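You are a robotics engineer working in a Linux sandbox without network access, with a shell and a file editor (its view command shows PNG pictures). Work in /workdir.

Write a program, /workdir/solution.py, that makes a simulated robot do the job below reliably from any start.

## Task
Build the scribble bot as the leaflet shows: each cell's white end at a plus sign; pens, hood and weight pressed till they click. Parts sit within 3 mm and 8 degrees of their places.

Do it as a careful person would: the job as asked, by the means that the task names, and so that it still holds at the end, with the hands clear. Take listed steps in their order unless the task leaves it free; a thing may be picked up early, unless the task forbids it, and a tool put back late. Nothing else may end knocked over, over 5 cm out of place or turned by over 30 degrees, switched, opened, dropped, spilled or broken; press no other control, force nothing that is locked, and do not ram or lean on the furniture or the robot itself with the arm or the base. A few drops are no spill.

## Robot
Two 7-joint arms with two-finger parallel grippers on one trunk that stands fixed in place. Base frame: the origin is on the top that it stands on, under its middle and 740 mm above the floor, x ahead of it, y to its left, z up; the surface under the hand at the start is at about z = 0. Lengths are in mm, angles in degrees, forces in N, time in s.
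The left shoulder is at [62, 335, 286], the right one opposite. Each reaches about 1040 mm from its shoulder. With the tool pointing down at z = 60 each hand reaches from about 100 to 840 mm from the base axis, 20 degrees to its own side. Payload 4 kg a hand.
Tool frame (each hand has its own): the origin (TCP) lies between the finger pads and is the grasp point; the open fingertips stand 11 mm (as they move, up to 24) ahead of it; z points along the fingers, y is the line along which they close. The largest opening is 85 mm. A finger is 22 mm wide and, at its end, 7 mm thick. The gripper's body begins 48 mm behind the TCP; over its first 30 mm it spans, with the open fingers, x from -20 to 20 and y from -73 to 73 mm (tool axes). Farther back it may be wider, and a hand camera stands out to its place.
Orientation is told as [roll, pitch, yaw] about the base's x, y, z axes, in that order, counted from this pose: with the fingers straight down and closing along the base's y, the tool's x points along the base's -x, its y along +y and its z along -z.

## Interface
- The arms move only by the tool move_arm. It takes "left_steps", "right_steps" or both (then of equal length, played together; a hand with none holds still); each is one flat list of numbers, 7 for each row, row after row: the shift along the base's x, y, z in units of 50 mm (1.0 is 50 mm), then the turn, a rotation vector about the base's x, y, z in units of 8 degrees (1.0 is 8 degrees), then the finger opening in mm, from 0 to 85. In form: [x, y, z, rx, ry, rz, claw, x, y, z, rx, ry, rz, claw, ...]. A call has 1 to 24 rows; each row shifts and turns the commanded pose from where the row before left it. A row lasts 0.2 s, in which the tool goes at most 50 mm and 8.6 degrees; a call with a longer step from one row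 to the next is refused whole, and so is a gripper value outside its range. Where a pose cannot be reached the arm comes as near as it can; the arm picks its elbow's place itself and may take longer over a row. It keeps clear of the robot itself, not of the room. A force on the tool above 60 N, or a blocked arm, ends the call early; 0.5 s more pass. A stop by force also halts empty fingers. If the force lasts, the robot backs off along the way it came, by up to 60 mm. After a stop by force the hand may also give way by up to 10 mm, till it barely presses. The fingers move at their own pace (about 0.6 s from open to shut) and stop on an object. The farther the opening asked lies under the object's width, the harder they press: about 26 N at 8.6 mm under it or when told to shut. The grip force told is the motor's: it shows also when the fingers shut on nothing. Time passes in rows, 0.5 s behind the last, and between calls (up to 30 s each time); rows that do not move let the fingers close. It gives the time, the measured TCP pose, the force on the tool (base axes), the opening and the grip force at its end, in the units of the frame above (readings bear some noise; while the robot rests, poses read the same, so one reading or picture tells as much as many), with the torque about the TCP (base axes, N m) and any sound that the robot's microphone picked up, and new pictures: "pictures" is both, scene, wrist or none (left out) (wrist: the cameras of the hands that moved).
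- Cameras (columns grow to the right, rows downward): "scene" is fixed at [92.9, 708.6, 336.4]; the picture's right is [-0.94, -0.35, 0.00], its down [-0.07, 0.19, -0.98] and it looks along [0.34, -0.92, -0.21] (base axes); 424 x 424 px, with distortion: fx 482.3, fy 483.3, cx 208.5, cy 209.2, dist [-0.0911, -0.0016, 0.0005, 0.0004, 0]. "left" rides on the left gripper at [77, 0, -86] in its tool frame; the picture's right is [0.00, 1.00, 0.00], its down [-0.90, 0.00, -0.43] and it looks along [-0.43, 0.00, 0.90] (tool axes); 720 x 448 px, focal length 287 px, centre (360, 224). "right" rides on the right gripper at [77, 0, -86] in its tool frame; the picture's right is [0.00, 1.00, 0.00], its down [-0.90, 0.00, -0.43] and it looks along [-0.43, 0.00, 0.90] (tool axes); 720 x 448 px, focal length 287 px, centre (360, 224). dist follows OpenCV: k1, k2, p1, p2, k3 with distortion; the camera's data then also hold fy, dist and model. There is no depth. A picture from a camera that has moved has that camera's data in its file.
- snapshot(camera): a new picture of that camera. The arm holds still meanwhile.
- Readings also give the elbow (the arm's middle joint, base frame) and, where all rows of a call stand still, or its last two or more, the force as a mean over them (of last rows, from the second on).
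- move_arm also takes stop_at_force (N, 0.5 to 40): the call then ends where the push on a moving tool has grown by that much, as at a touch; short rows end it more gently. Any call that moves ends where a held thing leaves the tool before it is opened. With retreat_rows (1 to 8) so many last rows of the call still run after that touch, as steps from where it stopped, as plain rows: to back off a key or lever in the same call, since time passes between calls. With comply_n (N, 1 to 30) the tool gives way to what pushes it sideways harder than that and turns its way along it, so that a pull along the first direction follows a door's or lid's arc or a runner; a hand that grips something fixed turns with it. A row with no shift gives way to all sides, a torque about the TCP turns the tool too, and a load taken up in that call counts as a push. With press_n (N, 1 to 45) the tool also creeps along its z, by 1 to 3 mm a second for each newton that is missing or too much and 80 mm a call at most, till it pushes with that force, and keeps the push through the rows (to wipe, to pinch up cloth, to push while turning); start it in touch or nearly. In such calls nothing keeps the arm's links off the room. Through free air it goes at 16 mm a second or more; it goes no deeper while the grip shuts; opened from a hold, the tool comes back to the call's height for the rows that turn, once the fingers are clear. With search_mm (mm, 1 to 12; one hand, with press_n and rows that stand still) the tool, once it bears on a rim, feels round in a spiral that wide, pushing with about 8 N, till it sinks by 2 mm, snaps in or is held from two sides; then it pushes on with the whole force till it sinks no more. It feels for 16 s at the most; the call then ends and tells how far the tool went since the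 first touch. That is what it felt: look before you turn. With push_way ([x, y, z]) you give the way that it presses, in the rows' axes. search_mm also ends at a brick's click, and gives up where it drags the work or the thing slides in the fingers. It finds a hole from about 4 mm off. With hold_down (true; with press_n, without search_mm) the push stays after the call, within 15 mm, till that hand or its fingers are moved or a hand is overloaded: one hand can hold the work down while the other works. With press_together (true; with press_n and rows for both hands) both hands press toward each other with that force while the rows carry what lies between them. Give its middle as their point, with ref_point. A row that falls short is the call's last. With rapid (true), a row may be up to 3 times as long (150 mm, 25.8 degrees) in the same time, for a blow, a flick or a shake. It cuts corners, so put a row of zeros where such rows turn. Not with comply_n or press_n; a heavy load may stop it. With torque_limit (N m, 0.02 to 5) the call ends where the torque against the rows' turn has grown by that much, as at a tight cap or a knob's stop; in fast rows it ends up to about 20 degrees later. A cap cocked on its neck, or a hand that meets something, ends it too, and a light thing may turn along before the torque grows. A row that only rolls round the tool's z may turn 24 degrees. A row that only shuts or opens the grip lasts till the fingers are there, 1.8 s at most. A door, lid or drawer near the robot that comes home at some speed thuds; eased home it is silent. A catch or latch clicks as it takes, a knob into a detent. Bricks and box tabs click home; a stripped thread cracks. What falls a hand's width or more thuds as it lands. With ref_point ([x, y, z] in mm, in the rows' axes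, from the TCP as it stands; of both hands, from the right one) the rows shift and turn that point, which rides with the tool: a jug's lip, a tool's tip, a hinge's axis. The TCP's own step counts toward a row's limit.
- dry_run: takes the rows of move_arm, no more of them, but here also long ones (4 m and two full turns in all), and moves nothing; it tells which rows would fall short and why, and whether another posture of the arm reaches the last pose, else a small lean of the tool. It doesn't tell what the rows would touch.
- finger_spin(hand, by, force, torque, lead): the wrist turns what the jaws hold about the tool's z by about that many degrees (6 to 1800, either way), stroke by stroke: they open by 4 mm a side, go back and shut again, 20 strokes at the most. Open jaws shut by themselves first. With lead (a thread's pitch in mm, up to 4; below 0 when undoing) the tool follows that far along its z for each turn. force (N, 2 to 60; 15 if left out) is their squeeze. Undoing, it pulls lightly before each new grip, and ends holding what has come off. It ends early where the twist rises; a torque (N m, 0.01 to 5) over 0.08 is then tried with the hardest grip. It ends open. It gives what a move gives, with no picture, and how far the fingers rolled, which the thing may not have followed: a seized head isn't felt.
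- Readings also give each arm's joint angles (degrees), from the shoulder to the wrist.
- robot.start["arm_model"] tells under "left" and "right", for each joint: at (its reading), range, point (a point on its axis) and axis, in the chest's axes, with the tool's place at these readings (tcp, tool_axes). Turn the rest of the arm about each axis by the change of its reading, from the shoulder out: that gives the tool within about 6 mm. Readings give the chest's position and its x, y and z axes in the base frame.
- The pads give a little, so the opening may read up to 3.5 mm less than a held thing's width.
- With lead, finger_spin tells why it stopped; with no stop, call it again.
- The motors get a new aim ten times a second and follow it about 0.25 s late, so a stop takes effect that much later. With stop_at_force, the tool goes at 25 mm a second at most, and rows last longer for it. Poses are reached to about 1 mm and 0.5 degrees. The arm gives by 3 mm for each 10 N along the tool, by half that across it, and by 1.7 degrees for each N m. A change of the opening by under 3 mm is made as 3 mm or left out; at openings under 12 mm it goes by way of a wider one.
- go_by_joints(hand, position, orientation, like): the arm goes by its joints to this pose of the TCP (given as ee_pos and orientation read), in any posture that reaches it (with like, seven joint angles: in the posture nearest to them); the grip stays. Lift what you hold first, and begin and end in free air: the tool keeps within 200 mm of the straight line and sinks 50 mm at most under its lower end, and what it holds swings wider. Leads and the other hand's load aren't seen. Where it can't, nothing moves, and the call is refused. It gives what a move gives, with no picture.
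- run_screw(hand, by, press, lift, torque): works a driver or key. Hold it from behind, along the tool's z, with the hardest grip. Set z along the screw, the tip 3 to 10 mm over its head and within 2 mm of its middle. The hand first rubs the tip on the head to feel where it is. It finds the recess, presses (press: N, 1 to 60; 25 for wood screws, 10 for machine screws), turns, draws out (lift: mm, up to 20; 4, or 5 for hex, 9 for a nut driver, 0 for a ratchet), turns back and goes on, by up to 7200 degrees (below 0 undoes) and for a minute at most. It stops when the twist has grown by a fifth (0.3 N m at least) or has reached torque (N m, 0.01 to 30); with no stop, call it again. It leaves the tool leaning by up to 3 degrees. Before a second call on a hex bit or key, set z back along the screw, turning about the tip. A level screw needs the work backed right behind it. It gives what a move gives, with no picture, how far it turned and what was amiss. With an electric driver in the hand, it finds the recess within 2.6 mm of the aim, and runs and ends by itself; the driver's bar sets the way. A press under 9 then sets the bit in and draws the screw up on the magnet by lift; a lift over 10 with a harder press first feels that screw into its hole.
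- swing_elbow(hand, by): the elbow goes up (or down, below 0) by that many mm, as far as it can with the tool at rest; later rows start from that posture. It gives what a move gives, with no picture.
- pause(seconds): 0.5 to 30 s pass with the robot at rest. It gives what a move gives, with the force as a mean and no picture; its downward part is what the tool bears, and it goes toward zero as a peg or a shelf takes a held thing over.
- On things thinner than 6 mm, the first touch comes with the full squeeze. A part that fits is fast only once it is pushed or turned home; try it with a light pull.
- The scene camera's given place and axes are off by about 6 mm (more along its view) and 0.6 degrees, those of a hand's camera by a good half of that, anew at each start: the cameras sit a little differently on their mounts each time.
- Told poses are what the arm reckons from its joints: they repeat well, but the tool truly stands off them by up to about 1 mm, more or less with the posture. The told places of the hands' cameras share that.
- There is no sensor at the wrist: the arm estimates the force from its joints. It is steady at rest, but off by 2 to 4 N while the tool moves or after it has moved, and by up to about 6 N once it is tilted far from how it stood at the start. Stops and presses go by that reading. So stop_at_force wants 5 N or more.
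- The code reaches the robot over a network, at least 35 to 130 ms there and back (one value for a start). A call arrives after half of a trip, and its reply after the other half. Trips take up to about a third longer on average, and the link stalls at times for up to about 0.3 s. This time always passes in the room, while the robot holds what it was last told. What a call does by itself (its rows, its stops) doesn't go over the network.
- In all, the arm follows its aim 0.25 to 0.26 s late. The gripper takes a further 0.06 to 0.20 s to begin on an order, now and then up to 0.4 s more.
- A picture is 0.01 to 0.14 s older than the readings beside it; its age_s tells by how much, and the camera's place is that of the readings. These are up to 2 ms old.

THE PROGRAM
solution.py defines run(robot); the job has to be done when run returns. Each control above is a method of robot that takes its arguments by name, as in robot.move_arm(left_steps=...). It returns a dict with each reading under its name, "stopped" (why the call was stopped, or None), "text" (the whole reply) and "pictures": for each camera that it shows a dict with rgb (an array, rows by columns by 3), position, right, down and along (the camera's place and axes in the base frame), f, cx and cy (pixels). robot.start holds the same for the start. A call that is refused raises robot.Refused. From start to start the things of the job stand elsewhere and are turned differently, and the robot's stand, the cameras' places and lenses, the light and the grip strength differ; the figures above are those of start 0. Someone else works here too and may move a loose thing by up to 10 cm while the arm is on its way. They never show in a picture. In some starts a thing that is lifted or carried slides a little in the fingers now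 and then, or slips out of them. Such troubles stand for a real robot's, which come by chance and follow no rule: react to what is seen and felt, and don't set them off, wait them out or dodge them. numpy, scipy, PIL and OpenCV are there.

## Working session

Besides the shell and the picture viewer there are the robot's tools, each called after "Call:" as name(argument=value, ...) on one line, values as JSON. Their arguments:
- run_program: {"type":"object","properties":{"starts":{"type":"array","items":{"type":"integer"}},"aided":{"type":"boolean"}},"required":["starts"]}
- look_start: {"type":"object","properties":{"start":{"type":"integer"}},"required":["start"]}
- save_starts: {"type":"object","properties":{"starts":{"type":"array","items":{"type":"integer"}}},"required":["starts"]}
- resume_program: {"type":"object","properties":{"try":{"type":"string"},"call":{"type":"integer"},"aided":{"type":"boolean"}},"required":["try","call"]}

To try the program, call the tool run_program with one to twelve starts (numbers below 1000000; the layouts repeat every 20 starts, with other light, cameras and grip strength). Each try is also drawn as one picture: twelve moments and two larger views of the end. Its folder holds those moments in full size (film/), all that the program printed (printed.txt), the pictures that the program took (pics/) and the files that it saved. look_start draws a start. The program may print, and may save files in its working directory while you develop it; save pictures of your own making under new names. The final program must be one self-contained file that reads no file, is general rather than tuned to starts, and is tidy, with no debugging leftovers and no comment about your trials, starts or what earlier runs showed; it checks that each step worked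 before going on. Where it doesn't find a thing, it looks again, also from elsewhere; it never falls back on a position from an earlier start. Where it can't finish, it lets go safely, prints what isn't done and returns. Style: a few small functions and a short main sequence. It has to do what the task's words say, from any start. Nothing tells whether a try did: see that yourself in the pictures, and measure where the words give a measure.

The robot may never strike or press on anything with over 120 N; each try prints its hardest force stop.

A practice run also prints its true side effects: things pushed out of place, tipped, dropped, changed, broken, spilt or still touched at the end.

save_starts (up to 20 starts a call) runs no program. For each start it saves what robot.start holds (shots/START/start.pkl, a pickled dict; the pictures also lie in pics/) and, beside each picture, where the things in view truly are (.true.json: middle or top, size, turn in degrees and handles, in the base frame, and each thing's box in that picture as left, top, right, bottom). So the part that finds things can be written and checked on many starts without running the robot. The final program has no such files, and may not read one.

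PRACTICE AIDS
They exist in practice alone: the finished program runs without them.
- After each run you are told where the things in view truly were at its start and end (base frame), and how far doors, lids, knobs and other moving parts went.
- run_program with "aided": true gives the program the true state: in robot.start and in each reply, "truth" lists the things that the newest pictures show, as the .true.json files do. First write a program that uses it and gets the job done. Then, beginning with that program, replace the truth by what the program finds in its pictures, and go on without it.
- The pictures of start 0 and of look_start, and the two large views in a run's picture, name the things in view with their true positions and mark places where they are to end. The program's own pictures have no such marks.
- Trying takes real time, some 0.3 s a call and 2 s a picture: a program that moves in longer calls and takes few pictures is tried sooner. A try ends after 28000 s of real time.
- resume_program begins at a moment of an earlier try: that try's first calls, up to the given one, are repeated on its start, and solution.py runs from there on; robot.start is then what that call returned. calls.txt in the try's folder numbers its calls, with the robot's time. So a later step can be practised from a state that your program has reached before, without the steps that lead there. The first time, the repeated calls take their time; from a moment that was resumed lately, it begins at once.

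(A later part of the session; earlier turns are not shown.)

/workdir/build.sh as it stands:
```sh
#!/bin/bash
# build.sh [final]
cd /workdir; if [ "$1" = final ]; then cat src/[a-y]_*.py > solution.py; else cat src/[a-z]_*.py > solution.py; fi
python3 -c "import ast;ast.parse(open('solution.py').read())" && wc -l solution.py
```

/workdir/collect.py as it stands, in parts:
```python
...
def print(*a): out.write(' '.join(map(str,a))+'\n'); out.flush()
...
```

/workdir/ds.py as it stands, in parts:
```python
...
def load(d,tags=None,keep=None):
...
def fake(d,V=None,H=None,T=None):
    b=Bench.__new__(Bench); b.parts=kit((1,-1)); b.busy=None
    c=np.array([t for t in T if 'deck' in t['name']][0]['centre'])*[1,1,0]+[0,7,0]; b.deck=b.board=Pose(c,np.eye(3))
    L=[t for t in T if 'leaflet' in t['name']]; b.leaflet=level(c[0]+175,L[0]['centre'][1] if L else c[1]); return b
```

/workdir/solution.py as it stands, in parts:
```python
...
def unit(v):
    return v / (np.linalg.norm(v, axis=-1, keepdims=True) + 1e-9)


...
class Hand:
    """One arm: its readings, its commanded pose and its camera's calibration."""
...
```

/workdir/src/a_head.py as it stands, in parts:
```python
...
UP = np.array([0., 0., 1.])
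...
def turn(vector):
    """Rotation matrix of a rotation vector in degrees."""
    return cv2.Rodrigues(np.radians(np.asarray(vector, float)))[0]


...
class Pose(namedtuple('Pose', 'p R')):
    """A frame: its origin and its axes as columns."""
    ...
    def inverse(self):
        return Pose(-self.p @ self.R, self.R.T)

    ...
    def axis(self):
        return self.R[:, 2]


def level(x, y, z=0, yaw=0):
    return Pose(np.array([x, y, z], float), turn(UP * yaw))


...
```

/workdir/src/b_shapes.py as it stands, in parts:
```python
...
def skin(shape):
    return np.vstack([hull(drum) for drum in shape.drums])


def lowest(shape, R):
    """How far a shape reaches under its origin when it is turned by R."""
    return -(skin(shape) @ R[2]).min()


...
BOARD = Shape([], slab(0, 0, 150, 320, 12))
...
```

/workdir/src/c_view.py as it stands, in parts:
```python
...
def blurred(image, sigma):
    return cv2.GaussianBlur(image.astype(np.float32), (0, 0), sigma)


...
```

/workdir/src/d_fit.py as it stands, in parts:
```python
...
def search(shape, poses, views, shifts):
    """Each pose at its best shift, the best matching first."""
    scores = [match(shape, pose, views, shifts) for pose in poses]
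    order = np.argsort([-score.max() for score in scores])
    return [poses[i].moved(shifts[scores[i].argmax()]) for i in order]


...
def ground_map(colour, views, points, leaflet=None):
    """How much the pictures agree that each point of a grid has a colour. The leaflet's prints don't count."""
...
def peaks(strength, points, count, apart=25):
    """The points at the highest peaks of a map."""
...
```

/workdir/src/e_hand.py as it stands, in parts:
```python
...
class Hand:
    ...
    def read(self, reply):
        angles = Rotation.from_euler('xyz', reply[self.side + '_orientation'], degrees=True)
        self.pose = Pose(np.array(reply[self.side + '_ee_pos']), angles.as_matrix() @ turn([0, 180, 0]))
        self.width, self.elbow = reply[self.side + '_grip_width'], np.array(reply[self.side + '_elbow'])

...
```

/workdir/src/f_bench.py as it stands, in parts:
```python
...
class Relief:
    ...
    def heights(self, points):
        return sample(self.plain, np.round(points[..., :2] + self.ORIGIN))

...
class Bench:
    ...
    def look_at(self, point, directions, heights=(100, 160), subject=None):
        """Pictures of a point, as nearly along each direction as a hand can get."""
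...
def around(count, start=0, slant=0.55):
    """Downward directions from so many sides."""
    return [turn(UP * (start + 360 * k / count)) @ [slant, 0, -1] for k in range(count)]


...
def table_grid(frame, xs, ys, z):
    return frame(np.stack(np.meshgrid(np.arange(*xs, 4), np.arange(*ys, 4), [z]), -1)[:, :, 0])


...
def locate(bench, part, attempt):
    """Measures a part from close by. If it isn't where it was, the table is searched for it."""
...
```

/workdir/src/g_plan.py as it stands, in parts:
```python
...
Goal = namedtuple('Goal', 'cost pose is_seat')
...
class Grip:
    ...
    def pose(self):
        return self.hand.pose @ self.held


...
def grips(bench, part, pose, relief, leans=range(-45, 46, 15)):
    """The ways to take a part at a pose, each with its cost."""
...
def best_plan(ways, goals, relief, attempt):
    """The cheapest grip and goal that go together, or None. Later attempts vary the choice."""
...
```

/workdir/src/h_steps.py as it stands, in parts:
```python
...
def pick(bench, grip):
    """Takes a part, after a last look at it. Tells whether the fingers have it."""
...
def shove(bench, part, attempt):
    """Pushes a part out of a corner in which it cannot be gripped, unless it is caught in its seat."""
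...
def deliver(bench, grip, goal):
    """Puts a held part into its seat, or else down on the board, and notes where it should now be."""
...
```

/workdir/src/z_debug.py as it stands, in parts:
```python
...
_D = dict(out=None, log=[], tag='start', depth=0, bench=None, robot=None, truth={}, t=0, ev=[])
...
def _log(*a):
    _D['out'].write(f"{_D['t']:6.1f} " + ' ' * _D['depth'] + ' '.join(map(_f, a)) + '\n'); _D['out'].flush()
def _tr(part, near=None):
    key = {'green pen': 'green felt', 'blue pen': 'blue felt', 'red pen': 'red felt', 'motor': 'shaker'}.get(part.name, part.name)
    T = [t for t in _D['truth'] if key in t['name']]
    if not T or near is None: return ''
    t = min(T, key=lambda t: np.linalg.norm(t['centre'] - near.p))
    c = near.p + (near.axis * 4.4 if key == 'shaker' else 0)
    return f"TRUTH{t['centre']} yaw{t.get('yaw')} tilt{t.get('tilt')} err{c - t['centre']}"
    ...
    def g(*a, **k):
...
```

```bash
cd /workdir && grep -m3 ' update ' runs/024_start8/out.txt | cut -c1-220; cat > t48.py <<'E'
from ds import *
import re
def pk(b,part,views,new):
    patch, relief = part.shape.drums[0], b.relief(part)
    layers = np.array([table_grid(b.board, (-340,340) if new else (-300,240), (-460, 460), z) for z in (10, 30, 52, 75, 95, 118)])
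    ground = relief.heights(layers[0])
    if new:
        on_board = (abs(b.board.inverse()(layers[0])) < BOARD.corners.max(0)).all(-1)
        props = cv2.dilate(ground * on_board, np.ones((15, 15))); borne = (layers[..., 2] > ground - 4) & (layers[..., 2] < props + 45)
    else:
        props = cv2.dilate(ground * (ground < 125), np.ones((15, 15))); borne = (layers[..., 2] > ground - 4) & (layers[..., 2] < props + 55)
    colour = ground_map(patch.colour, views, layers, b.leaflet) * borne
    strength = np.array([blurred(layer, patch.radius / 7) - blurred(layer, patch.radius / 2 + 2) for layer in colour])
    return list(peaks(strength, layers, 4))
n=0; from collections import Counter; C=Counter()
for d in sys.argv[1:]:
    V,H,T=load(d,tags=('survey','locate'))
    if not any('deck' in t['name'] for t in T): continue
    b=fake(d,V,H,T); by={int(v.l['file'][1:4]):v for v in V}; L=open(d+'/out.txt').read().split('\n'); cur=None
    for l in L:
        if m:=re.search(r' update +(.+?) \[((?:v\d+ ?)+)\]',l): cur=(m[1],[by[int(x[1:])] for x in m[2].split() if int(x[1:]) in by])
        elif cur and (m:=re.search(r'update -> True.*?<\[([^\]]+)\]',l)):
            c=np.array(m[1].split(),float); p=[q for q in b.parts if q.name==cur[0]][0]
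            loc=b.board.inverse()(c); usual=len(cur[1])==8 and float(l.split()[0])<330
            if usual and abs(loc[0])<130 and abs(loc[1])<300: continue
            r=[next((k for k,q in enumerate(pk(b,p,cur[1],new)) if np.linalg.norm((q-c)[:2])<(45 if 'pen' in p.name else 25)),9) for new in (0,1)]
            C[tuple(r)]+=1
            if r[1]>r[0]: print(d[5:],p.name,loc,len(cur[1]),'rank old/new',r,flush=True)
print(C)
E
(timeout 560 python t48.py $(ls -d runs/019* runs/024*) > /tmp/b1.txt 2>&1 &  timeout 560 python t48.py $(ls -d runs/022* runs/025*) > /tmp/b2.txt 2>&1; wait); cat /tmp/b1.txt /tmp/b2.txt
```

```text
 155.0 update  cell [v8 v9 v10 v11 v12 v13 v14 v15] 0.60
 155.0 update -> True cell <[205.7 240.   18.9] ax[ 97 -24   0] hx76> TRUTH[207.0, 240.0, 19.0] yaw-14.0 tilt0 err[-1.3  0.  -0.1] (2.7s)
 155.0 update  cell [v8 v9 v10 v11 v12 v13 v14 v15] 0.60
Counter({(0, 0): 248, (1, 1): 15, (2, 2): 3, (3, 3): 1})bash:  2545 Killed                     timeout 560 python t48.py $(ls -d runs/022* runs/025*) > /tmp/b2.txt 2>&1
```

```bash
cd /workdir && free -m | head -2; for d in runs/022* runs/025*; do echo -n "$d "; timeout 100 python t48.py $d; done
```

```text
               total        used        free      shared  buff/cache   available
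Mem:            3984         337        3331          13         532        3646
runs/022_start11 Counter({(0, 0): 37, (1, 1): 3})
runs/022_start12 Counter({(0, 0): 32, (1, 1): 2})
runs/022_start13 022_start13 cell [186.4 337.5  84.8] 8 rank old/new [1, 9]
022_start13 cell [190.1 312.7 100.3] 8 rank old/new [2, 9]
Counter({(1, 1): 1, (0, 0): 1, (2, 2): 1, (1, 9): 1, (2, 9): 1})
runs/022_start2 Counter({(0, 0): 27, (1, 1): 1})
runs/022_start7 Counter({(0, 0): 27, (1, 1): 1, (2, 2): 1})
runs/022_start8 Counter({(0, 0): 22, (1, 1): 3})
runs/025_start10 Counter({(0, 0): 25, (2, 2): 1})
runs/025_start14 Counter({(0, 0): 22, (1, 1): 2, (2, 2): 1})
runs/025_start15 Counter({(0, 0): 26, (1, 1): 1})
runs/025_start5 Counter({(0, 0): 33, (1, 1): 2})
runs/025_start76 Counter({(0, 0): 19, (1, 1): 2})
runs/025_start77 Counter({(0, 0): 24, (1, 1): 3})
```

```bash
cd /workdir && grep -n "^DROPS\|^TIGHT\|^BIAS" src/z_debug.py && ./build.sh
```

```text
95:DROPS = 0
125:TIGHT = ()
127:BIAS, POP = 0, 0
1412 solution.py
```

Call:
run_program(starts=[123457,77], aided=true)

```text
start 123457: the program ran to its end; ended at 1320 s after 719 calls; force stops 0; side effects: none; picture: runs/034_start123457/film.png
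truly, at the start (base frame, mm): round cell middle [196.0, 214.0, 19.0], turned 111.0 degrees; round cell middle [187.0, 131.0, 19.0], turned 178.0 degrees; shaker motor middle [382.0, 53.0, 41.0], turned 42.0 degrees; red felt pen middle [335.0, 215.0, 57.0], turned -90.0 degrees; blue felt pen middle [335.0, 160.0, 57.0], turned -90.0 degrees; green felt pen middle [335.0, 105.0, 57.0], turned -90.0 degrees; motor hood middle [185.0, -222.0, 29.0], turned 18.0 degrees; wobble weight middle [446.0, -297.0, 7.0], turned 93.0 degrees; bot leaflet middle [550.0, -50.0, 133.0], turned -90.0 degrees; bot deck middle [280.0, -57.0, 71.0], turned -90.0 degrees; blue project board middle [280.0, -50.0, 31.0], turned -90.0 degrees; green club t-shirt middle [569.0, 360.0, 35.0], its own corners (two of the hem, then the upper outer ends) [[488.0, 365.0, 2.0], [564.0, 383.0, 1.0], [585.0, 262.0, 1.0], [508.0, 433.0, 3.0]], the middle of its top edge [660.0, 308.0, 2.0], 17% lying open
truly, at the end (base frame, mm): round cell middle [265.0, -18.0, 69.0], turned -90.0 degrees; round cell middle [297.0, -18.0, 69.0], turned 90.0 degrees; shaker motor middle [281.0, -72.0, 91.0], turned -42.0 degrees; red felt pen middle [232.0, -2.0, 59.0], turned -105.0 degrees; blue felt pen middle [328.0, -2.0, 59.0], turned -177.0 degrees; green felt pen middle [280.0, -112.0, 59.0], turned 120.0 degrees; motor hood middle [280.0, -72.0, 93.0], turned 144.0 degrees; wobble weight middle [281.0, -81.0, 118.0], turned -90.0 degrees; bot deck middle [280.0, -57.0, 71.0], turned -90.0 degrees; green club t-shirt middle [569.0, 360.0, 35.0], its own corners (two of the hem, then the upper outer ends) [[488.0, 365.0, 2.0], [564.0, 383.0, 1.0], [585.0, 262.0, 1.0], [508.0, 433.0, 3.0]], the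 middle of its top edge [660.0, 308.0, 2.0], 17% lying open; blue project board middle [280.0, -50.0, 31.0], turned -90.0 degrees; bot leaflet middle [550.0, -50.0, 133.0], turned -90.0 degrees
The scribble bot is built.
t=1320 cpu=100 views=98 wall=211 swr swr swr swr swr swr

start 77: the program ran to its end; ended at 1347 s after 716 calls; force stops 0; side effects: none; picture: runs/034_start77/film.png
truly, at the start (base frame, mm): round cell middle [196.0, 214.0, 19.0], turned 111.0 degrees; round cell middle [187.0, 131.0, 19.0], turned 178.0 degrees; shaker motor middle [382.0, 53.0, 41.0], turned 42.0 degrees; red felt pen middle [335.0, 215.0, 57.0], turned -90.0 degrees; blue felt pen middle [335.0, 160.0, 57.0], turned -90.0 degrees; green felt pen middle [335.0, 105.0, 57.0], turned -90.0 degrees; motor hood middle [185.0, -222.0, 29.0], turned 18.0 degrees; wobble weight middle [446.0, -297.0, 7.0], turned 93.0 degrees; bot leaflet middle [550.0, -50.0, 133.0], turned -90.0 degrees; bot deck middle [280.0, -57.0, 71.0], turned -90.0 degrees; green club t-shirt middle [569.0, 360.0, 35.0], its own corners (two of the hem, then the upper outer ends) [[488.0, 365.0, 2.0], [564.0, 383.0, 1.0], [585.0, 262.0, 1.0], [508.0, 433.0, 3.0]], the middle of its top edge [660.0, 308.0, 2.0], 17% lying open; blue project board middle [280.0, -50.0, 31.0], turned -90.0 degrees; blue club t-shirt middle [570.0, -462.0, 37.0], its own corners (two of the hem, then the upper outer ends) [[583.0, -529.0, 2.0], [552.0, -485.0, 2.0], [561.0, -352.0, 1.0], [634.0, -476.0, 5.0]], the middle of its top edge [577.0, -425.0, 56.0], 17% lying open
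truly, at the end (base frame, mm): round cell middle [264.0, -18.0, 69.0], turned -89.0 degrees; round cell middle [296.0, -18.0, 69.0], turned 90.0 degrees; shaker motor middle [281.0, -72.0, 91.0], turned -92.0 degrees; red felt pen middle [232.0, -2.0, 59.0], turned 45.0 degrees; blue felt pen middle [328.0, -2.0, 59.0], turned 91.0 degrees; green felt pen middle [281.0, -112.0, 59.0], turned 132.0 degrees; motor hood middle [280.0, -72.0, 93.0], turned -177.0 degrees; wobble weight middle [281.0, -81.0, 118.0], turned -89.0 degrees; bot deck middle [280.0, -57.0, 71.0], turned -90.0 degrees; green club t-shirt middle [569.0, 360.0, 35.0], its own corners (two of the hem, then the upper outer ends) [[488.0, 365.0, 2.0], [564.0, 383.0, 1.0], [585.0, 262.0, 1.0], [508.0, 433.0, 3.0]], the middle of its top edge [660.0, 308.0, 2.0], 17% lying open; blue project board middle [280.0, -50.0, 31.0], turned -90.0 degrees; bot leaflet middle [550.0, -50.0, 133.0], turned -90.0 degrees
The scribble bot is built.
t=1347 cpu=102 views=96 wall=183 swr swr swr swr swr swl swl
```

```bash
cd /workdir && for s in 123457 77; do echo == $s; awk '/install +weight/{f=1} f' runs/034_start$s/out.txt | grep -v "recognise\|^ *[0-9.]* *#[0-9]* g" | cut -c1-210 | head -48; done
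```

```text
== 123457
1001.0 install  weight
1001.0  locate  weight 0
1002.3   #558 m l [232.1  -1.2 379.8] F [ 1.8 -1.3  0. ] w 0.00  
1020.8   #563 m r [ 390.5 -230.9   99.9] F [ 0.6 -0.8 -0.2] w 84.80  
1021.9   look v75 right <[ 390.  -231.1   99.8] ax[   0    0 -100] hx-120>
1023.5   #566 m r [ 389.  -230.6  260.1] F [ 1.8  0.4 -0.6] w 84.80  
1032.9   #569 m r [ 418.7 -381.2   99.9] F [ 1.4 -0.4  0.2] w 84.80  
1033.9   look v76 right <[ 418.5 -381.2  100.4] ax[   0    0 -100] hx-0>
1035.7   #572 m r [ 418.  -380.7  260. ] F [ 1.3  0.  -1.4] w 84.80  
1039.1   #575 m r [ 419.  -214.9  100. ] F [ 0.6 -1.   0.7] w 84.80  
1040.2   look v77 right <[ 418.9 -214.9  100.2] ax[   0    0 -100] hx-0>
1040.2   update  weight [v75 v76 v77] 0.60
1040.2   update -> True weight <[ 445.6 -297.6    7.4] ax[100   5   0] hx93> TRUTH[446.0, -297.0, 7.0] yaw93.0 tilt91 err[-0.4 -0.6  0.4] (5.0s)
1040.2  locate -> None  (5.5s)
1040.2  plan -> [G(right weight w31.5 held<[-3.   0.3 19.1] ax[100   0   0] hx-90>) Goal(board 197 <[ 358.2 -298.    19.4] ax[-50  87   0] hx-150>)]  (14.3s)
1040.2  pick  G(right weight w31.5 held<[-3.   0.3 19.1] ax[100   0   0] hx-90>)
1060.8   #578 m r [ 418.8 -214.9  100.1] F [ 0.5 -0.9  0.1] w 40.50  
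1062.2   #579 m r [ 418.6 -214.2  259.8] F [ 0.2 -0.1 -0.3] w 40.50  
1065.3   #582 m r [ 448.6 -297.6   75.7] F [ 0.5 -0.5 -0.4] w 40.50  
1066.4   look v78 right <[ 448.7 -297.6   76.5] ax[   0    0 -100] hx2>
1066.4   lastlook <[ 445.5 -297.4    7.4] ax[100   5   0] hx93> d [-0.1  0.2  0. ] 0.82
1067.3   #585 m r [ 448.1 -296.4   61.5] F [ 1.5 -0.4  0. ] w 40.50  
1069.4   #586 m r [ 448.4 -296.8   26.6] F [ 0.7 -0.5  0.3] w 40.50 {'stop_at_force': 8} 
1070.4   #587 m r [ 448.5 -296.8   26.7] F [ 0.7 -0.5  0.6] w 32.50  
1070.4  pick -> True  (0.1s)
1070.4  deliver  G(right weight w31.5 held<[-3.   0.4 19.3] ax[100   1   0] hx-90>) Goal(board 197 <[ 358.2 -298.    19.4] ax[-50  87   0] hx-150>)
1070.4   carry  G(right weight w31.5 held<[-3.   0.4 19.3] ax[100   1   0] hx-90>) <[ 356.3 -295.7   38.7] ax[   0    0 -100] hx120>
1071.8    #588 m r [ 448.3 -297.2  105.4] F [ 0.5 -1.   0.2] w 32.00  
1073.4    #589 m r [ 418.5 -296.8  104.7] F [ 0.8  1.  -0.1] w 32.00  
1074.9    #590 m r [ 387.4 -295.5  104.8] F [ 0.8 -0.9  0. ] w 32.00  
1076.7    #591 m r [ 357.7 -295.6  105.1] F [ 1.1 -1.  -0.5] w 32.00  
1076.7   carry -> True  (0.1s)
1076.7   set_down  G(right weight w31.5 held<[-3.   0.4 19.3] ax[100   1   0] hx-90>) Goal(board 197 <[ 358.2 -298.    19.4] ax[-50  87   0] hx-150>)
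1076.7    line_up  G(right weight w31.5 held<[-3.   0.4 19.3] ax[100   1   0] hx-90>) Goal(board 197 <[ 358.2 -298.    19.4] ax[-50  87   0] hx-150>) 0
1077.6     #592 m r [ 356.8 -295.2   73.5] F [ 1.1  0.5 -0.1] w 32.00  
1078.7     look v79 right <[ 356.6 -295.3   74. ] ax[   0    0 -100] hx120>
1078.7     measure_held -> None <[-4.2  0.1 19.3] ax[100  -5   2] hx-93> m0.83 TRUTH[358.0, -298.0, 56.0] yaw-150.0 tilt90 err[ 0.7 -0.8 -1.3] (0.2s)
1079.7     #595 m r [ 356.4 -294.1   51.1] F [ 0.4 -0.2  0.4] w 32.00  
1080.8     look v80 right <[ 356.6 -294.2   51.3] ax[  -1    2 -100] hx117>
1080.8     measure_held -> None <[-4.2  0.1 19.3] ax[100  -7  -2] hx-94> m0.84 TRUTH[357.0, -296.0, 33.0] yaw-153.0 tilt89 err[ 1.4 -1.6 -1. ] (0.2s)
1080.8    line_up -> <[ 355.9 -294.    38.5] ax[   2   -1 -100] hx116>  (0.5s)
1082.3    #598 m r [ 355.7 -293.6   38. ] F [ 0.6 -0.7 -0.6] w 32.00 {'stop_at_force': 6} 
1082.3   set_down -> True  (0.5s)
1083.2   #599 m r [ 355.7 -293.6   38. ] F [ 0.6 -0.8 -0.3] w 40.80  
1084.8   #600 m r [ 356.2 -293.2  260. ] F [ 1.6 -0.5  1.2] w 40.80  
1084.8  deliver -> None  (0.6s)
1084.8  locate  weight 1
1097.1   #603 m r [ 274.5 -279.7  100.6] F [ 1.  -0.1 -0.4] w 85.20  
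== 77
1017.7 install  weight
1017.7  locate  weight 0
1019.1   #554 m l [230.8  -1.3 379.7] F [-0.8 -1.1 -2.2] w 0.00  
1037.9   #559 m r [ 387.8 -233.    99.7] F [ 0.2 -0.1  4.3] w 85.20  
1039.0   look v73 right <[ 388.3 -232.9   99.5] ax[   0    0 -100] hx-120>
1040.7   #562 m r [ 387.8 -232.9  260.6] F [1.4 0.4 1.3] w 85.20  
1050.3   #565 m r [ 419.2 -383.7  100.2] F [0.4 0.2 1.1] w 85.20  
1051.4   look v74 right <[ 418.7 -383.2   99.8] ax[   0    0 -100] hx-0>
1053.1   #568 m r [ 417.5 -382.9  260.6] F [2.2 0.6 0.5] w 85.20  
1056.9   #571 m r [ 418.  -215.4  100.1] F [0.7 0.4 2.5] w 85.20  
1058.0   look v75 right <[ 418.2 -215.3  100.3] ax[   0    0 -100] hx0>
1058.0   update  weight [v73 v74 v75] 0.60
1058.0   update -> True weight <[ 445.9 -297.8    7.4] ax[100   5   0] hx93> TRUTH[446.0, -297.0, 7.0] yaw93.0 tilt91 err[-0.1 -0.8  0.4] (4.4s)
1058.0  locate -> None  (4.9s)
1058.0  plan -> [G(right weight w31.5 held<[-0.   0.3 21.7] ax[100   0   0] hx-90>) Goal(board 197 <[ 357.7 -298.8   19.4] ax[-50  87   0] hx-150>)]  (13.9s)
1058.0  pick  G(right weight w31.5 held<[-0.   0.3 21.7] ax[100   0   0] hx-90>)
1077.7   #574 m r [ 418.1 -215.3  100.2] F [0.3 0.3 2.5] w 40.90  
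1079.1   #575 m r [ 418.3 -215.   260. ] F [ 1.9 -0.1 -0.5] w 40.90  
1082.4   #578 m r [ 445.8 -297.3   79.2] F [-0.6 -0.1  1. ] w 40.90  
1083.5   look v76 right <[ 445.7 -297.4   79.2] ax[   0    0 -100] hx3>
1083.5   lastlook <[ 445.6 -297.6    7.4] ax[100   6   0] hx93> d [-0.3  0.2 -0. ] 0.81
1084.5   #581 m r [ 445.3 -297.4   64. ] F [0.6 0.  2. ] w 40.90  
1086.5   #582 m r [ 445.3 -297.7   29.2] F [1.2 0.8 3. ] w 40.90 {'stop_at_force': 8} 
1087.6   #583 m r [ 445.3 -297.7   29.1] F [1.1 0.8 3. ] w 32.50  
1087.6  pick -> True  (0.1s)
1087.6  deliver  G(right weight w31.5 held<[ 0.3 -0.  21.7] ax[100   0   0] hx-90>) Goal(board 197 <[ 357.7 -298.8   19.4] ax[-50  87   0] hx-150>)
1087.6   carry  G(right weight w31.5 held<[ 0.3 -0.  21.7] ax[100   0   0] hx-90>) <[ 357.9 -299.    41.1] ax[   0    0 -100] hx120>
1088.8    #584 m r [ 445.2 -297.7  100.5] F [2.  0.2 1.1] w 32.50  
1090.5    #585 m r [ 416.7 -297.5   99.3] F [ 2.  -0.4  1.1] w 32.50  
1092.1    #586 m r [ 387.7 -298.8   99.8] F [2.7 0.  0.4] w 32.50  
1093.7    #587 m r [ 358.4 -298.9   99.5] F [ 0.7 -0.2  2. ] w 32.50  
1093.7   carry -> True  (0.1s)
1093.7   set_down  G(right weight w31.5 held<[ 0.3 -0.  21.7] ax[100   0   0] hx-90>) Goal(board 197 <[ 357.7 -298.8   19.4] ax[-50  87   0] hx-150>)
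1093.7    line_up  G(right weight w31.5 held<[ 0.3 -0.  21.7] ax[100   0   0] hx-90>) Goal(board 197 <[ 357.7 -298.8   19.4] ax[-50  87   0] hx-150>) 0
1094.5     #588 m r [ 358.  -299.    75.9] F [ 1.1 -0.8  3.8] w 32.50  
1095.6     look v77 right <[ 358.2 -299.    76.3] ax[   0    0 -100] hx120>
1095.6     measure_held -> None <[-0.   0.5 22. ] ax[100   0  -2] hx-90> m0.84 TRUTH[358.0, -298.0, 54.0] yaw-151.0 tilt91 err[ 0.6 -0.8  0.3] (0.2s)
1096.7     #591 m r [ 357.4 -298.6   52.9] F [2.  1.1 3.3] w 32.50  
1097.8     look v78 right <[ 357.6 -298.6   53.2] ax[   1   -1 -100] hx120>
1097.8     measure_held -> None <[-0.2  0.5 22.2] ax[100   0  -3] hx-90> m0.83 TRUTH[358.0, -298.0, 31.0] yaw-151.0 tilt92 err[ 0.3 -0.8 -0. ] (0.2s)
1097.8    line_up -> <[ 356.9 -298.3   41.6] ax[   1   -2 -100] hx120>  (0.5s)
1099.4    #594 m r [ 357.5 -297.8   41.4] F [ 1.1 -0.3  3.2] w 32.50 {'stop_at_force': 6} 
1099.4   set_down -> True  (0.5s)
1100.4   #595 m r [ 357.3 -297.8   40.4] F [1.  0.1 3.6] w 40.90  
1102.0   #596 m r [ 356.5 -298.8  260.5] F [-0.5  0.5  1. ] w 40.90  
1102.0  deliver -> None  (0.5s)
1102.0  locate  weight 1
1114.6   #599 m r [ 275.3 -280.6  100.4] F [-0.3  0.7  2.2] w 85.20  
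```

```bash
cd /workdir && cat >> src/z_debug.py <<'E'

EXILE = ('weight',)
_install = install
def install(b, part):
    global courses
    _D['bench'] = b
    if part.name in EXILE and not getattr(b, 'ex' + part.name, 0):
        setattr(b, 'ex' + part.name, 1); locate(b, part, 0); old = part.pose; rel = b.relief(part)
        rng = np.random.default_rng(int(b.deck.p[0] * 1000)); ways = list(grips(b, part, part.pose, rel)); r = None
        side = np.sign(b.board.inverse()(part.pose.p)[1]); half = 16 if part.name == 'weight' else 24
        for k in range(12):
            S = b.leaflet([rng.uniform(25, 40), side * (210 + half + rng.uniform(10, 18) + 3 * k), 0]) * [1, 1, 0]
            tilt = part.rests[0] if abs(part.pose.axis[2]) > 0.5 else 90
            Rs = [turn(UP * yaw) @ turn([t, 0, 0]) for t in part.rests for yaw in range(0, 360, 30)]
            goals = [Goal(30 * abs(R[0, 0]), Pose(S + UP * lowest(part.shape, R), R), False) for R in Rs]
            goals = [g for g in goals if rel.heights(g.pose(skin(part.shape))).max() == 0]
            if r := best_plan(ways, goals, rel, 0): break
        if r and pick(b, r[0]):
            deliver(b, *r); locate(b, part, 0); keep = courses
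            courses = lambda b, p, rel, a: [(level(*p.pose.p[:2], 3, y), n) for n in (40, 25) for y in (0, 10 * side, 20 * side)]
            shove(b, part, 0); courses = keep
            v = b.look_at(part.pose.p, around(1, 90 * -side), subject=part)
            _log('EXILED', part, b.board.inverse()(part.pose.p), _tr(part, part.pose)); _D['ev'].append('EX' + part.name[0] + str(np.round(b.board.inverse()(part.pose.p)[:2])))
        part.pose = old
    return _install(b, part)
E
./build.sh
```

```text
1437 solution.py
```

Call:
run_program(starts=[17,37,4], aided=true)

```text
start 17: the program ran to its end; ended at 1291 s after 719 calls; force stops 0; side effects: none; picture: runs/035_start17/film.png
truly, at the start (base frame, mm): round cell middle [196.0, 214.0, 19.0], turned 111.0 degrees; round cell middle [187.0, 131.0, 19.0], turned 178.0 degrees; shaker motor middle [382.0, 53.0, 41.0], turned 42.0 degrees; red felt pen middle [335.0, 215.0, 57.0], turned -90.0 degrees; blue felt pen middle [335.0, 160.0, 57.0], turned -90.0 degrees; green felt pen middle [335.0, 105.0, 57.0], turned -90.0 degrees; motor hood middle [185.0, -222.0, 29.0], turned 18.0 degrees; wobble weight middle [446.0, -298.0, 7.0], turned 93.0 degrees; bot leaflet middle [550.0, -50.0, 133.0], turned -90.0 degrees; bot deck middle [280.0, -57.0, 71.0], turned -90.0 degrees; green club t-shirt middle [569.0, 360.0, 35.0], its own corners (two of the hem, then the upper outer ends) [[488.0, 365.0, 2.0], [564.0, 383.0, 1.0], [585.0, 262.0, 1.0], [508.0, 433.0, 3.0]], the middle of its top edge [661.0, 308.0, 2.0], 17% lying open; blue project board middle [280.0, -50.0, 31.0], turned -90.0 degrees
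truly, at the end (base frame, mm): round cell middle [297.0, -18.0, 69.0], turned 90.0 degrees; round cell middle [265.0, -18.0, 69.0], turned -90.0 degrees; shaker motor middle [280.0, -72.0, 91.0], turned 5.0 degrees; red felt pen middle [232.0, -2.0, 59.0], turned 108.0 degrees; blue felt pen middle [328.0, -2.0, 59.0], turned -120.0 degrees; green felt pen middle [280.0, -112.0, 59.0], turned 45.0 degrees; motor hood middle [280.0, -72.0, 93.0], turned 168.0 degrees; wobble weight middle [280.0, -81.0, 118.0], turned -89.0 degrees; bot deck middle [280.0, -57.0, 71.0], turned -90.0 degrees; green club t-shirt middle [569.0, 360.0, 35.0], its own corners (two of the hem, then the upper outer ends) [[488.0, 365.0, 2.0], [564.0, 383.0, 1.0], [585.0, 262.0, 1.0], [508.0, 433.0, 3.0]], the middle of its top edge [661.0, 308.0, 2.0], 17% lying open; blue project board middle [280.0, -50.0, 31.0], turned -90.0 degrees; bot leaflet middle [552.0, -49.0, 133.0], turned -89.0 degrees
The scribble bot is built.
t=1290 cpu=150 views=99 wall=195 swl pick:weight@975 swr

start 37: the program ran to its end; ended at 1475 s after 769 calls; force stops 0; side effects: none; picture: runs/035_start37/film.png
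truly, at the start (base frame, mm): round cell middle [196.0, 214.0, 19.0], turned 111.0 degrees; round cell middle [187.0, 131.0, 19.0], turned 178.0 degrees; shaker motor middle [382.0, 53.0, 41.0], turned 42.0 degrees; red felt pen middle [335.0, 215.0, 57.0], turned -90.0 degrees; blue felt pen middle [335.0, 160.0, 57.0], turned -90.0 degrees; green felt pen middle [335.0, 105.0, 57.0], turned -90.0 degrees; motor hood middle [185.0, -222.0, 29.0], turned 18.0 degrees; wobble weight middle [446.0, -298.0, 7.0], turned 93.0 degrees; bot deck middle [280.0, -57.0, 71.0], turned -90.0 degrees; bot leaflet middle [550.0, -50.0, 133.0], turned -90.0 degrees; blue project board middle [280.0, -50.0, 31.0], turned -90.0 degrees
truly, at the end (base frame, mm): round cell middle [264.0, -18.0, 69.0], turned -90.0 degrees; round cell middle [296.0, -18.0, 69.0], turned 91.0 degrees; shaker motor middle [281.0, -72.0, 91.0], turned 105.0 degrees; red felt pen middle [232.0, -2.0, 59.0], turned 149.0 degrees; blue felt pen middle [328.0, -2.0, 59.0], turned 33.0 degrees; green felt pen middle [280.0, -112.0, 59.0], turned -62.0 degrees; motor hood middle [280.0, -72.0, 93.0], turned -35.0 degrees; wobble weight middle [281.0, -81.0, 118.0], turned -89.0 degrees; bot deck middle [280.0, -57.0, 71.0], turned -90.0 degrees; green club t-shirt middle [569.0, 360.0, 35.0], its own corners (two of the hem, then the upper outer ends) [[488.0, 365.0, 2.0], [564.0, 383.0, 1.0], [585.0, 262.0, 1.0], [508.0, 433.0, 3.0]], the middle of its top edge [661.0, 308.0, 2.0], 17% lying open; blue project board middle [280.0, -50.0, 31.0], turned -90.0 degrees; bot leaflet middle [556.0, -48.0, 133.0], turned -89.0 degrees
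The scribble bot is built.
t=1474 cpu=147 views=106 wall=222 pick:weight@1034 pick:weight@1176

start 4: the program ran to its end; ended at 1747 s after 958 calls; force stops 0; side effects: none; picture: runs/035_start4/film.png
truly, at the start (base frame, mm): round cell middle [275.0, 255.0, 19.0], turned -90.0 degrees; round cell middle [197.0, 237.0, 19.0], turned 118.0 degrees; shaker motor middle [349.0, -143.0, 41.0], turned -81.0 degrees; red felt pen middle [385.0, 265.0, 57.0], turned -90.0 degrees; blue felt pen middle [385.0, 210.0, 57.0], turned -90.0 degrees; green felt pen middle [385.0, 155.0, 57.0], turned -90.0 degrees; motor hood middle [291.0, -260.0, 29.0], turned 76.0 degrees; wobble weight middle [247.0, 27.0, 18.0], turned -94.0 degrees; bot deck middle [330.0, -7.0, 71.0], turned -90.0 degrees; blue project board middle [330.0, 0.0, 31.0], turned -90.0 degrees; bot leaflet middle [600.0, 0.0, 133.0], turned -90.0 degrees
truly, at the end (base frame, mm): round cell middle [346.0, 31.0, 69.0], turned 90.0 degrees; round cell middle [314.0, 31.0, 69.0], turned -91.0 degrees; red felt pen middle [282.0, 48.0, 59.0], turned -150.0 degrees; blue felt pen middle [378.0, 48.0, 59.0], turned -58.0 degrees; green felt pen middle [330.0, -62.0, 59.0], turned 97.0 degrees; motor hood middle [330.0, -22.0, 93.0], turned 153.0 degrees; wobble weight middle [330.0, -31.0, 118.0], turned -90.0 degrees; bot deck middle [330.0, -7.0, 71.0], turned -90.0 degrees; blue project board middle [330.0, 0.0, 31.0], turned -90.0 degrees; green club t-shirt middle [619.0, 410.0, 35.0], its own corners (two of the hem, then the upper outer ends) [[538.0, 415.0, 2.0], [614.0, 433.0, 1.0], [635.0, 312.0, 1.0], [558.0, 483.0, 3.0]], the middle of its top edge [711.0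, 358.0, 2.0], 17% lying open; bot leaflet middle [600.0, 0.0, 133.0], turned -90.0 degrees
The hood slipped from the fingers.
The scribble bot is built.
t=1747 cpu=185 views=135 wall=256 pick:cell@248 254:reach swr 666:heard: thud swl swl EXw[251. 237.] swl swl swl swl
```

```bash
cd /workdir && for s in 17 37; do echo == $s; grep find_furn runs/035_start$s/out.txt | cut -c1-200; awk '/install +weight|locate +weight/{f=1} f' runs/035_start$s/out.txt | grep -v "recognise\|^ *[0-9.]* *#[0-9]* g\|measure_\|line_up" | cut -c1-190 | head -$((s==17?50:95)); done
```

```text
== 17
 154.0 find_furniture -> None <[279.9 -50.4  -0. ] ax[  0   0 100] hx-0> <[454.9 -50.6  -0. ] ax[  0   0 100] hx-0> (0.1s)
 922.3 locate  weight 0
 923.5  #530 m l [232.4  -2.  379.2] F [-2.   0.6 -1.2] w 0.00  
 942.1  #535 m r [ 387.4 -231.7   99.7] F [ 0.  -0.9  3.6] w 85.10  
 943.1  look v72 right <[ 387.2 -232.1  100. ] ax[   0    0 -100] hx-120>
 944.7  #538 m r [ 386.7 -232.8  260.5] F [-0.3 -1.1  0. ] w 85.10  
 954.0  #541 m r [ 418.1 -383.1   99.9] F [ 0.9 -2.7  3.3] w 85.10  
 955.1  look v73 right <[ 417.6 -383.   100.2] ax[   0    0 -100] hx-0>
 956.8  #544 m r [ 416.9 -383.   259.9] F [ 1.6 -1.1  3.2] w 85.10  
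 960.4  #547 m r [ 417.6 -214.6   99.8] F [-1.6 -1.3  2.4] w 85.10  
 961.4  look v74 right <[ 417.7 -214.6  100.2] ax[   0    0 -100] hx-0>
 961.4  update  weight [v72 v73 v74] 0.60
 961.4  update -> True weight <[ 445.8 -298.     7.4] ax[100   4   0] hx93> TRUTH[446.0, -298.0, 7.0] yaw93.0 tilt91 err[-0.2  0.   0.4] (4.6s)
 961.4 locate -> None  (5.1s)
 961.4 pick  G(right weight w31.5 held<[ 0.   0.3 19.2] ax[ 97   0 -26] hx-90>)
 967.4  #550 m r [ 417.6 -214.6  100. ] F [-1.8 -0.9  2.5] w 40.70  
 968.8  #551 m r [ 417.6 -215.2  260.3] F [-0.3 -0.6  1.9] w 40.50  
 972.0  #554 m r [ 450.4 -297.3   75.8] F [ 0.5 -1.6  0.8] w 40.70  
 973.1  look v75 right <[ 450.8 -297.6   76. ] ax[-26  -1 -97] hx3>
 973.1  lastlook <[ 445.7 -297.9    7.4] ax[100   7   0] hx94> d [-0.1  0.   0. ] 0.77
 974.1  #557 m r [ 450.6 -297.    61.1] F [ 0.5 -1.7  2.9] w 40.50  
 975.3  #558 m r [ 450.9 -297.4   56.8] F [ 1.6 -0.9  2.2] w 40.50 {'stop_at_force': 8} TOUCH
 975.3 pick -> False  (0.1s)
 975.3 install  weight
 975.3  locate  weight 0
 977.0   #559 m r [ 450.7 -297.3  260.4] F [ 2.1 -1.6  3. ] w 40.70  
 985.9   #562 m r [ 387.5 -231.1   99.5] F [0.8 1.1 2.7] w 85.10  
 987.0   look v76 right <[ 387.6 -231.2  100.1] ax[   0    0 -100] hx-120>
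 988.7   #565 m r [ 387.5 -231.3  260.3] F [-1.3 -0.1  1.3] w 85.10  
 998.0   #568 m r [ 417.4 -381.5  100. ] F [ 1.5 -0.2  1.9] w 85.10  
 999.1   look v77 right <[ 417.3 -381.9   99.9] ax[   0    0 -100] hx-0>
1000.8   #571 m r [ 416.9 -381.8  260.3] F [ 0.9 -2.1  2.7] w 85.10  
1004.2   #574 m r [ 417.5 -214.1   99.2] F [ 0.2 -1.   3.8] w 85.10  
1005.3   look v78 right <[ 417.6 -214.   100.1] ax[   0    0 -100] hx-0>
1005.3   update  weight [v76 v77 v78] 0.60
1005.3   update -> True weight <[ 445.8 -298.     7.4] ax[100   5   0] hx93> TRUTH[446.0, -298.0, 7.0] yaw93.0 tilt91 err[-0.2  0.   0.4] (4.8s)
1005.3  locate -> None  (5.4s)
1005.3  plan -> [G(right weight w31.5 held<[ 0.   0.3 19.1] ax[100   0   0] hx-90>) Goal(board 197 <[ 357.5 -298.6   19.4] ax[-50  87   0] hx-150>)]  (16.2s)
1005.3  pick  G(right weight w31.5 held<[ 0.   0.3 19.1] ax[100   0   0] hx-90>)
1027.7   #577 m r [ 417.5 -214.   100. ] F [ 0.8 -0.9  2.9] w 40.50  
1029.1   #578 m r [ 416.9 -213.7  260.4] F [ 2.5 -0.4  1.2] w 40.50  
1032.2   #581 m r [ 445.5 -297.5   76.6] F [1.4 0.3 1.7] w 40.50  
1033.3   look v79 right <[ 445.4 -297.5   76.5] ax[   0    0 -100] hx3>
1033.3   lastlook <[ 445.5 -297.8    7.4] ax[100   6   0] hx93> d [-0.3  0.2 -0. ] 0.70
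1034.1   #584 m r [ 445.8 -297.3   61.2] F [-0.3  0.1  1.9] w 40.50  
1036.1   #585 m r [ 444.9 -297.5   25.8] F [ 2.2 -0.6  1.7] w 40.50 {'stop_at_force': 8} 
1037.0   #586 m r [ 445.1 -297.3   26.9] F [ 1.6 -0.1  2.5] w 32.30  
1037.0  pick -> True  (0.1s)
1037.0  deliver  G(right weight w31.5 held<[ 0.3  0.6 19.5] ax[100   0   0] hx-90>) Goal(board 197 <[ 357.5 -298.6   19.4] ax[-50  87   0] hx-150>)
1037.0   carry  G(right weight w31.5 held<[ 0.3  0.6 19.5] ax[100   0   0] hx-90>) <[ 357.3 -299.1   38.9] ax[   0    0 -100] hx120>
1038.2    #587 m r [ 445.  -297.6   99.8] F [-0.1  1.2  0. ] w 32.30  
== 37
 158.6 find_furniture -> None <[279.8 -49.6  -0. ] ax[  0   0 100] hx-0> <[454.4 -50.4  -0. ] ax[  0   0 100] hx0> (0.1s)
 978.9 locate  weight 0
 980.3  #528 m l [231.3  -1.9 379.8] F [0.3 0.8 0.3] w 0.00  
 999.2  #533 m r [ 389.2 -230.8  100. ] F [-1.8  0.5  1. ] w 85.20  
1000.3  look v72 right <[ 389.1 -230.8  100. ] ax[   0    0 -100] hx-120>
1002.0  #536 m r [ 388.6 -230.8  260.2] F [-1.   0.6 -0.7] w 85.20  
1011.7  #539 m r [ 417.7 -380.7  100.2] F [-1.6  1.   1.2] w 85.20  
1012.8  look v73 right <[ 417.7 -380.5  100.4] ax[   0    0 -100] hx0>
1014.7  #542 m r [ 417.3 -380.5  260.4] F [ 0.1 -0.6  1.4] w 85.20  
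1018.4  #545 m r [ 417.3 -213.9   99.4] F [0.2 0.8 0. ] w 85.20  
1019.5  look v74 right <[ 417.3 -213.8   99.9] ax[   0    0 -100] hx0>
1019.5  update  weight [v72 v73 v74] 0.60
1019.5  update -> True weight <[ 445.4 -298.     7.4] ax[100   4   0] hx93> TRUTH[446.0, -298.0, 7.0] yaw93.0 tilt91 err[-0.6  0.   0.4] (4.1s)
1019.5 locate -> None  (4.6s)
1019.5 pick  G(right weight w31.5 held<[-2.8  0.3 19.9] ax[ 97   0 -26] hx-90>)
1025.1  #548 m r [ 417.3 -213.8   99.8] F [ 0.4  1.  -0.2] w 40.80  
1026.7  #549 m r [ 417.2 -213.1  260.2] F [-0.8  0.3 -0.2] w 40.80  
1030.2  #552 m r [ 453.4 -297.5   75.4] F [-0.7 -0.3  0.2] w 40.80  
1031.3  look v75 right <[ 453.2 -297.5   76.1] ax[-26  -1 -97] hx3>
1031.3  lastlook <[ 445.6 -297.9    7.4] ax[100   6   0] hx94> d [0.1 0.1 0. ] 0.81
1032.4  #555 m r [ 453.3 -296.9   61.9] F [-3.3 -0.9  3.9] w 40.80  
1034.0  #556 m r [ 453.3 -297.3   47.9] F [-1.5  1.6  0.9] w 40.80 {'stop_at_force': 8} TOUCH
1034.0 pick -> False  (0.1s)
1034.0 install  weight
1034.0  locate  weight 0
1035.8   #557 m r [ 453.5 -297.   260.4] F [-0.7  0.   0.2] w 40.80  
1045.0   #560 m r [ 388.  -231.1  100.1] F [-0.3 -1.3  0. ] w 85.20  
1046.2   look v76 right <[ 387.7 -231.2  100.2] ax[   0    0 -100] hx-120>
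1048.0   #563 m r [ 386.8 -231.   260.3] F [-1.2  1.   0.9] w 84.80  
1057.6   #566 m r [ 416.6 -381.3   99.4] F [-1.1  0.8  1.3] w 84.80  
1058.7   look v77 right <[ 416.6 -381.4   99.7] ax[   0    0 -100] hx-0>
1060.6   #569 m r [ 416.2 -381.2  260. ] F [-0.8  0.2  0.3] w 84.80  
1064.5   #572 m r [ 416.7 -213.4   99.9] F [-1.1 -0.2  1.6] w 84.80  
1065.6   look v78 right <[ 417.  -213.7  100.2] ax[   0    0 -100] hx0>
1065.6   update  weight [v76 v77 v78] 0.60
1065.6   update -> True weight <[ 445.8 -298.     7.4] ax[100   5   0] hx93> TRUTH[446.0, -298.0, 7.0] yaw93.0 tilt91 err[-0.2  0.   0.4] (6.0s)
1065.6  locate -> None  (6.6s)
1065.6  plan -> [G(right weight w31.5 held<[-3.   0.3 19.1] ax[100   0   0] hx-90>) Goal(board 197 <[ 357.7 -297.6   19.3] ax[-50  87   0] hx-150>)]  (16.0s)
1065.6  pick  G(right weight w31.5 held<[-3.   0.3 19.1] ax[100   0   0] hx-90>)
1089.2   #575 m r [ 416.9 -213.7  100.1] F [-1.1 -0.5  1.3] w 40.40  
1090.8   #576 m r [ 416.7 -213.5  260.7] F [-0.4  1.4  0. ] w 40.40  
1094.1   #579 m r [ 449.1 -297.6   76.2] F [-0.8  1.4  0.5] w 40.40  
1095.3   look v79 right <[ 448.7 -297.6   76.7] ax[   0    0 -100] hx3>
1095.3   lastlook <[ 445.3 -297.7    7.4] ax[100   6   0] hx93> d [-0.4  0.3  0. ] 0.82
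1096.3   #582 m r [ 447.9 -296.7   61.6] F [-0.9  0.5  2.1] w 40.40  
1098.6   #583 m r [ 448.1 -297.3   25.9] F [-1.3  0.4  1.7] w 40.40 {'stop_at_force': 8} 
1099.8   #584 m r [ 448.3 -297.3   26.2] F [-1.3  0.3  1.9] w 32.50  
1099.8  pick -> True  (0.1s)
1099.8  deliver  G(right weight w31.5 held<[-2.9  0.2 18.8] ax[100   0   0] hx-90>) Goal(board 197 <[ 357.7 -297.6   19.3] ax[-50  87   0] hx-150>)
1099.8   carry  G(right weight w31.5 held<[-2.9  0.2 18.8] ax[100   0   0] hx-90>) <[ 356.1 -295.1   38.2] ax[   0    0 -100] hx120>
1101.3    #585 m r [ 448.1 -296.9  104.8] F [-1.2  0.4  0.6] w 32.50  
1102.9    #586 m r [ 418.1 -296.7  104.6] F [-1.3  0.3 -0.4] w 32.50  
1104.5    #587 m r [ 387.4 -296.2  104.3] F [0.  0.5 0.6] w 32.50  
1106.2    #588 m r [ 356.9 -296.2  104.8] F [-1.1  0.2 -0.4] w 32.50  
1106.2   carry -> True  (0.1s)
1106.2   set_down  G(right weight w31.5 held<[-2.9  0.2 18.8] ax[100   0   0] hx-90>) Goal(board 197 <[ 357.7 -297.6   19.3] ax[-50  87   0] hx-150>)
1107.2     #589 m r [ 356.4 -294.7   72.8] F [-1.  -0.2  1.3] w 32.50  
1108.3     look v80 right <[ 356.6 -295.    73.3] ax[   0    0 -100] hx120>
1109.6     #592 m r [ 356.4 -294.3   51. ] F [-2.5  1.4  0.6] w 32.50  
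1110.7     look v81 right <[ 356.1 -294.4   50.9] ax[   1   -2 -100] hx120>
1112.3    #595 m r [ 355.3 -295.    38.2] F [-0.8  1.   0.7] w 32.50 {'stop_at_force': 6} 
1112.3   set_down -> True  (0.6s)
1113.4   #596 m r [ 356.1 -294.5   38.3] F [-1.8  0.8 -0.5] w 41.20  
1115.0   #597 m r [ 355.4 -294.1  259.7] F [0.3 1.  0.1] w 41.20  
1115.0  deliver -> None  (0.7s)
1115.0  locate  weight 1
1127.6   #600 m r [ 275.1 -280.7   99.7] F [-0.3  0.4  1.5] w 85.20  
1128.7   look v82 right <[ 275.1 -280.8   99.8] ax[   0    0 -100] hx-80>
1130.4   #603 m r [ 275.1 -280.7  259.6] F [-1.5 -0.3  0.1] w 85.20  
1139.8   #606 m r [ 383.4 -379.1   99.6] F [-0.7  1.9  0.6] w 85.20  
1140.9   look v83 right <[ 383.3 -378.5  100.5] ax[   0    0 -100] hx40>
1142.6   #609 m r [ 383.5 -378.2  260.4] F [-2.7 -0.5  1. ] w 85.20  
1146.3   #612 m r [ 282.2 -258.3   99.7] F [-1.2  0.3  0.7] w 85.20  
1147.5   look v84 right <[ 282.3 -258.2  100.1] ax[   0    0 -100] hx40>
1147.5   update  weight [v82 v83 v84] 0.60
1147.5   update -> True weight <[ 358.4 -297.2   19.4] ax[-50  87   0] hx-150> TRUTH[358.0, -297.0, 19.0] yaw-151.0 tilt91 err[ 0.4 -0.2  0.4] (2.3s)
1147.5  locate -> None  (2.9s)
1147.5  plan -> [G(right weight w31.5 held<[ 4.4  0.3 20.5] ax[ 71   0 -71] hx-90>) Goal(board 2 <[ 357.7 -297.6   25.6] ax[  0   0 100] hx-150>)]  (17.3s)
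1147.5  pick  G(right weight w31.5 held<[ 4.4  0.3 20.5] ax[ 71   0 -71] hx-90>)
1168.5   #615 m r [ 282.2 -258.2  100.1] F [-1.2  0.5  0.7] w 40.40  
1169.9   #616 m r [ 281.7 -258.4  259.9] F [-1.7  0.4  0.2] w 40.40  
1174.6   #619 m r [ 352.  -287.4   87.3] F [ 0.6 -0.5  1.4] w 40.40  
1175.8   look v85 right <[ 352.  -287.5   87.2] ax[ 35 -61 -71] hx120>
1175.8   lastlook <[ 363.2 -300.2   19.4] ax[-50  87   0] hx-150> d [ 0.7 -0.1  0. ] 0.02
1175.8  pick -> False  (0.1s)
1176.8  #622 m r [ 352.  -287.5   87.1] F [ 0.3 -0.7  0.9] w 40.40  
1178.3  #623 m r [ 352.4 -287.9  259.6] F [ 1.1  2.  -0.3] w 40.40  
1178.3  locate  weight 2
1190.7   #626 m r [ 415.4 -360.2   99.7] F [-1.4  0.8 -0.4] w 85.20  
1191.8   look v86 right <[ 415.3 -360.3  100.1] ax[   0    0 -100] hx-160>
1193.5   #629 m r [ 414.9 -360.6  259.7] F [-1.4 -0.8  1.3] w 85.20  
1207.7   #632 m r [ 429.1 -343.    99.2] F [-1.   1.   1.1] w 85.20  
1208.8   look v87 right <[ 429.4 -342.8  100.1] ax[   0    0 -100] hx80>
1210.7   #635 m r [ 429.1 -343.2  261. ] F [ 0.2 -0.8 -0.7] w 85.20  
1215.6   #638 m r [ 357.1 -296.8   99.5] F [-1.3  1.   0.9] w 85.20  
1216.7   look v88 right <[ 357.2 -297.1  100.1] ax[   0    0 -100] hx140>
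```

```bash
cd /workdir && cat src/[a-y]_*.py > solution.py && cat >> solution.py <<'E'

def run(robot):
    import pickle
    out=[]
    def go(side,p,R):
        a=Rotation.from_matrix(R@turn([0,180,0])).as_euler('xyz',degrees=True)
        try: return robot.go_by_joints(hand=side,position=list(map(float,p)),orientation=a.tolist())
        except robot.Refused as e: print(side,'refused',str(e)[:150])
    def frame(x,z):
        x,z=unit(np.array(x,float)),unit(np.array(z,float)); return np.array([x,np.cross(z,x),z]).T
    L=Hand(robot,'left',[])
    go('right',[400,-250,380],frame([0,0,1],[0,1,0])@turn([0,25,0]))
    for k,(p,R) in enumerate([([400,-100,430],frame([0,0,1],[0,-1,0])),([400,-100,430],frame([1,0,0],[0,-1,0])),([400,-80,350],frame([0,-1,0],[0,0,-1])),([400,-120,350],frame([1,0,0],[0,0,-1]))]):
        r=go('left',p,R)
        if r:
            L.read(r); s=robot.snapshot(camera='right')['pictures']['right']; cv2.imwrite(f'h{k}.png',s['rgb'][...,::-1])
            out.append((k,tuple(L.pose),{a:b for a,b in s.items() if a!='rgb'}))
    pickle.dump(out,open('h.pkl','wb'))
E
```

```text
(no output)
```

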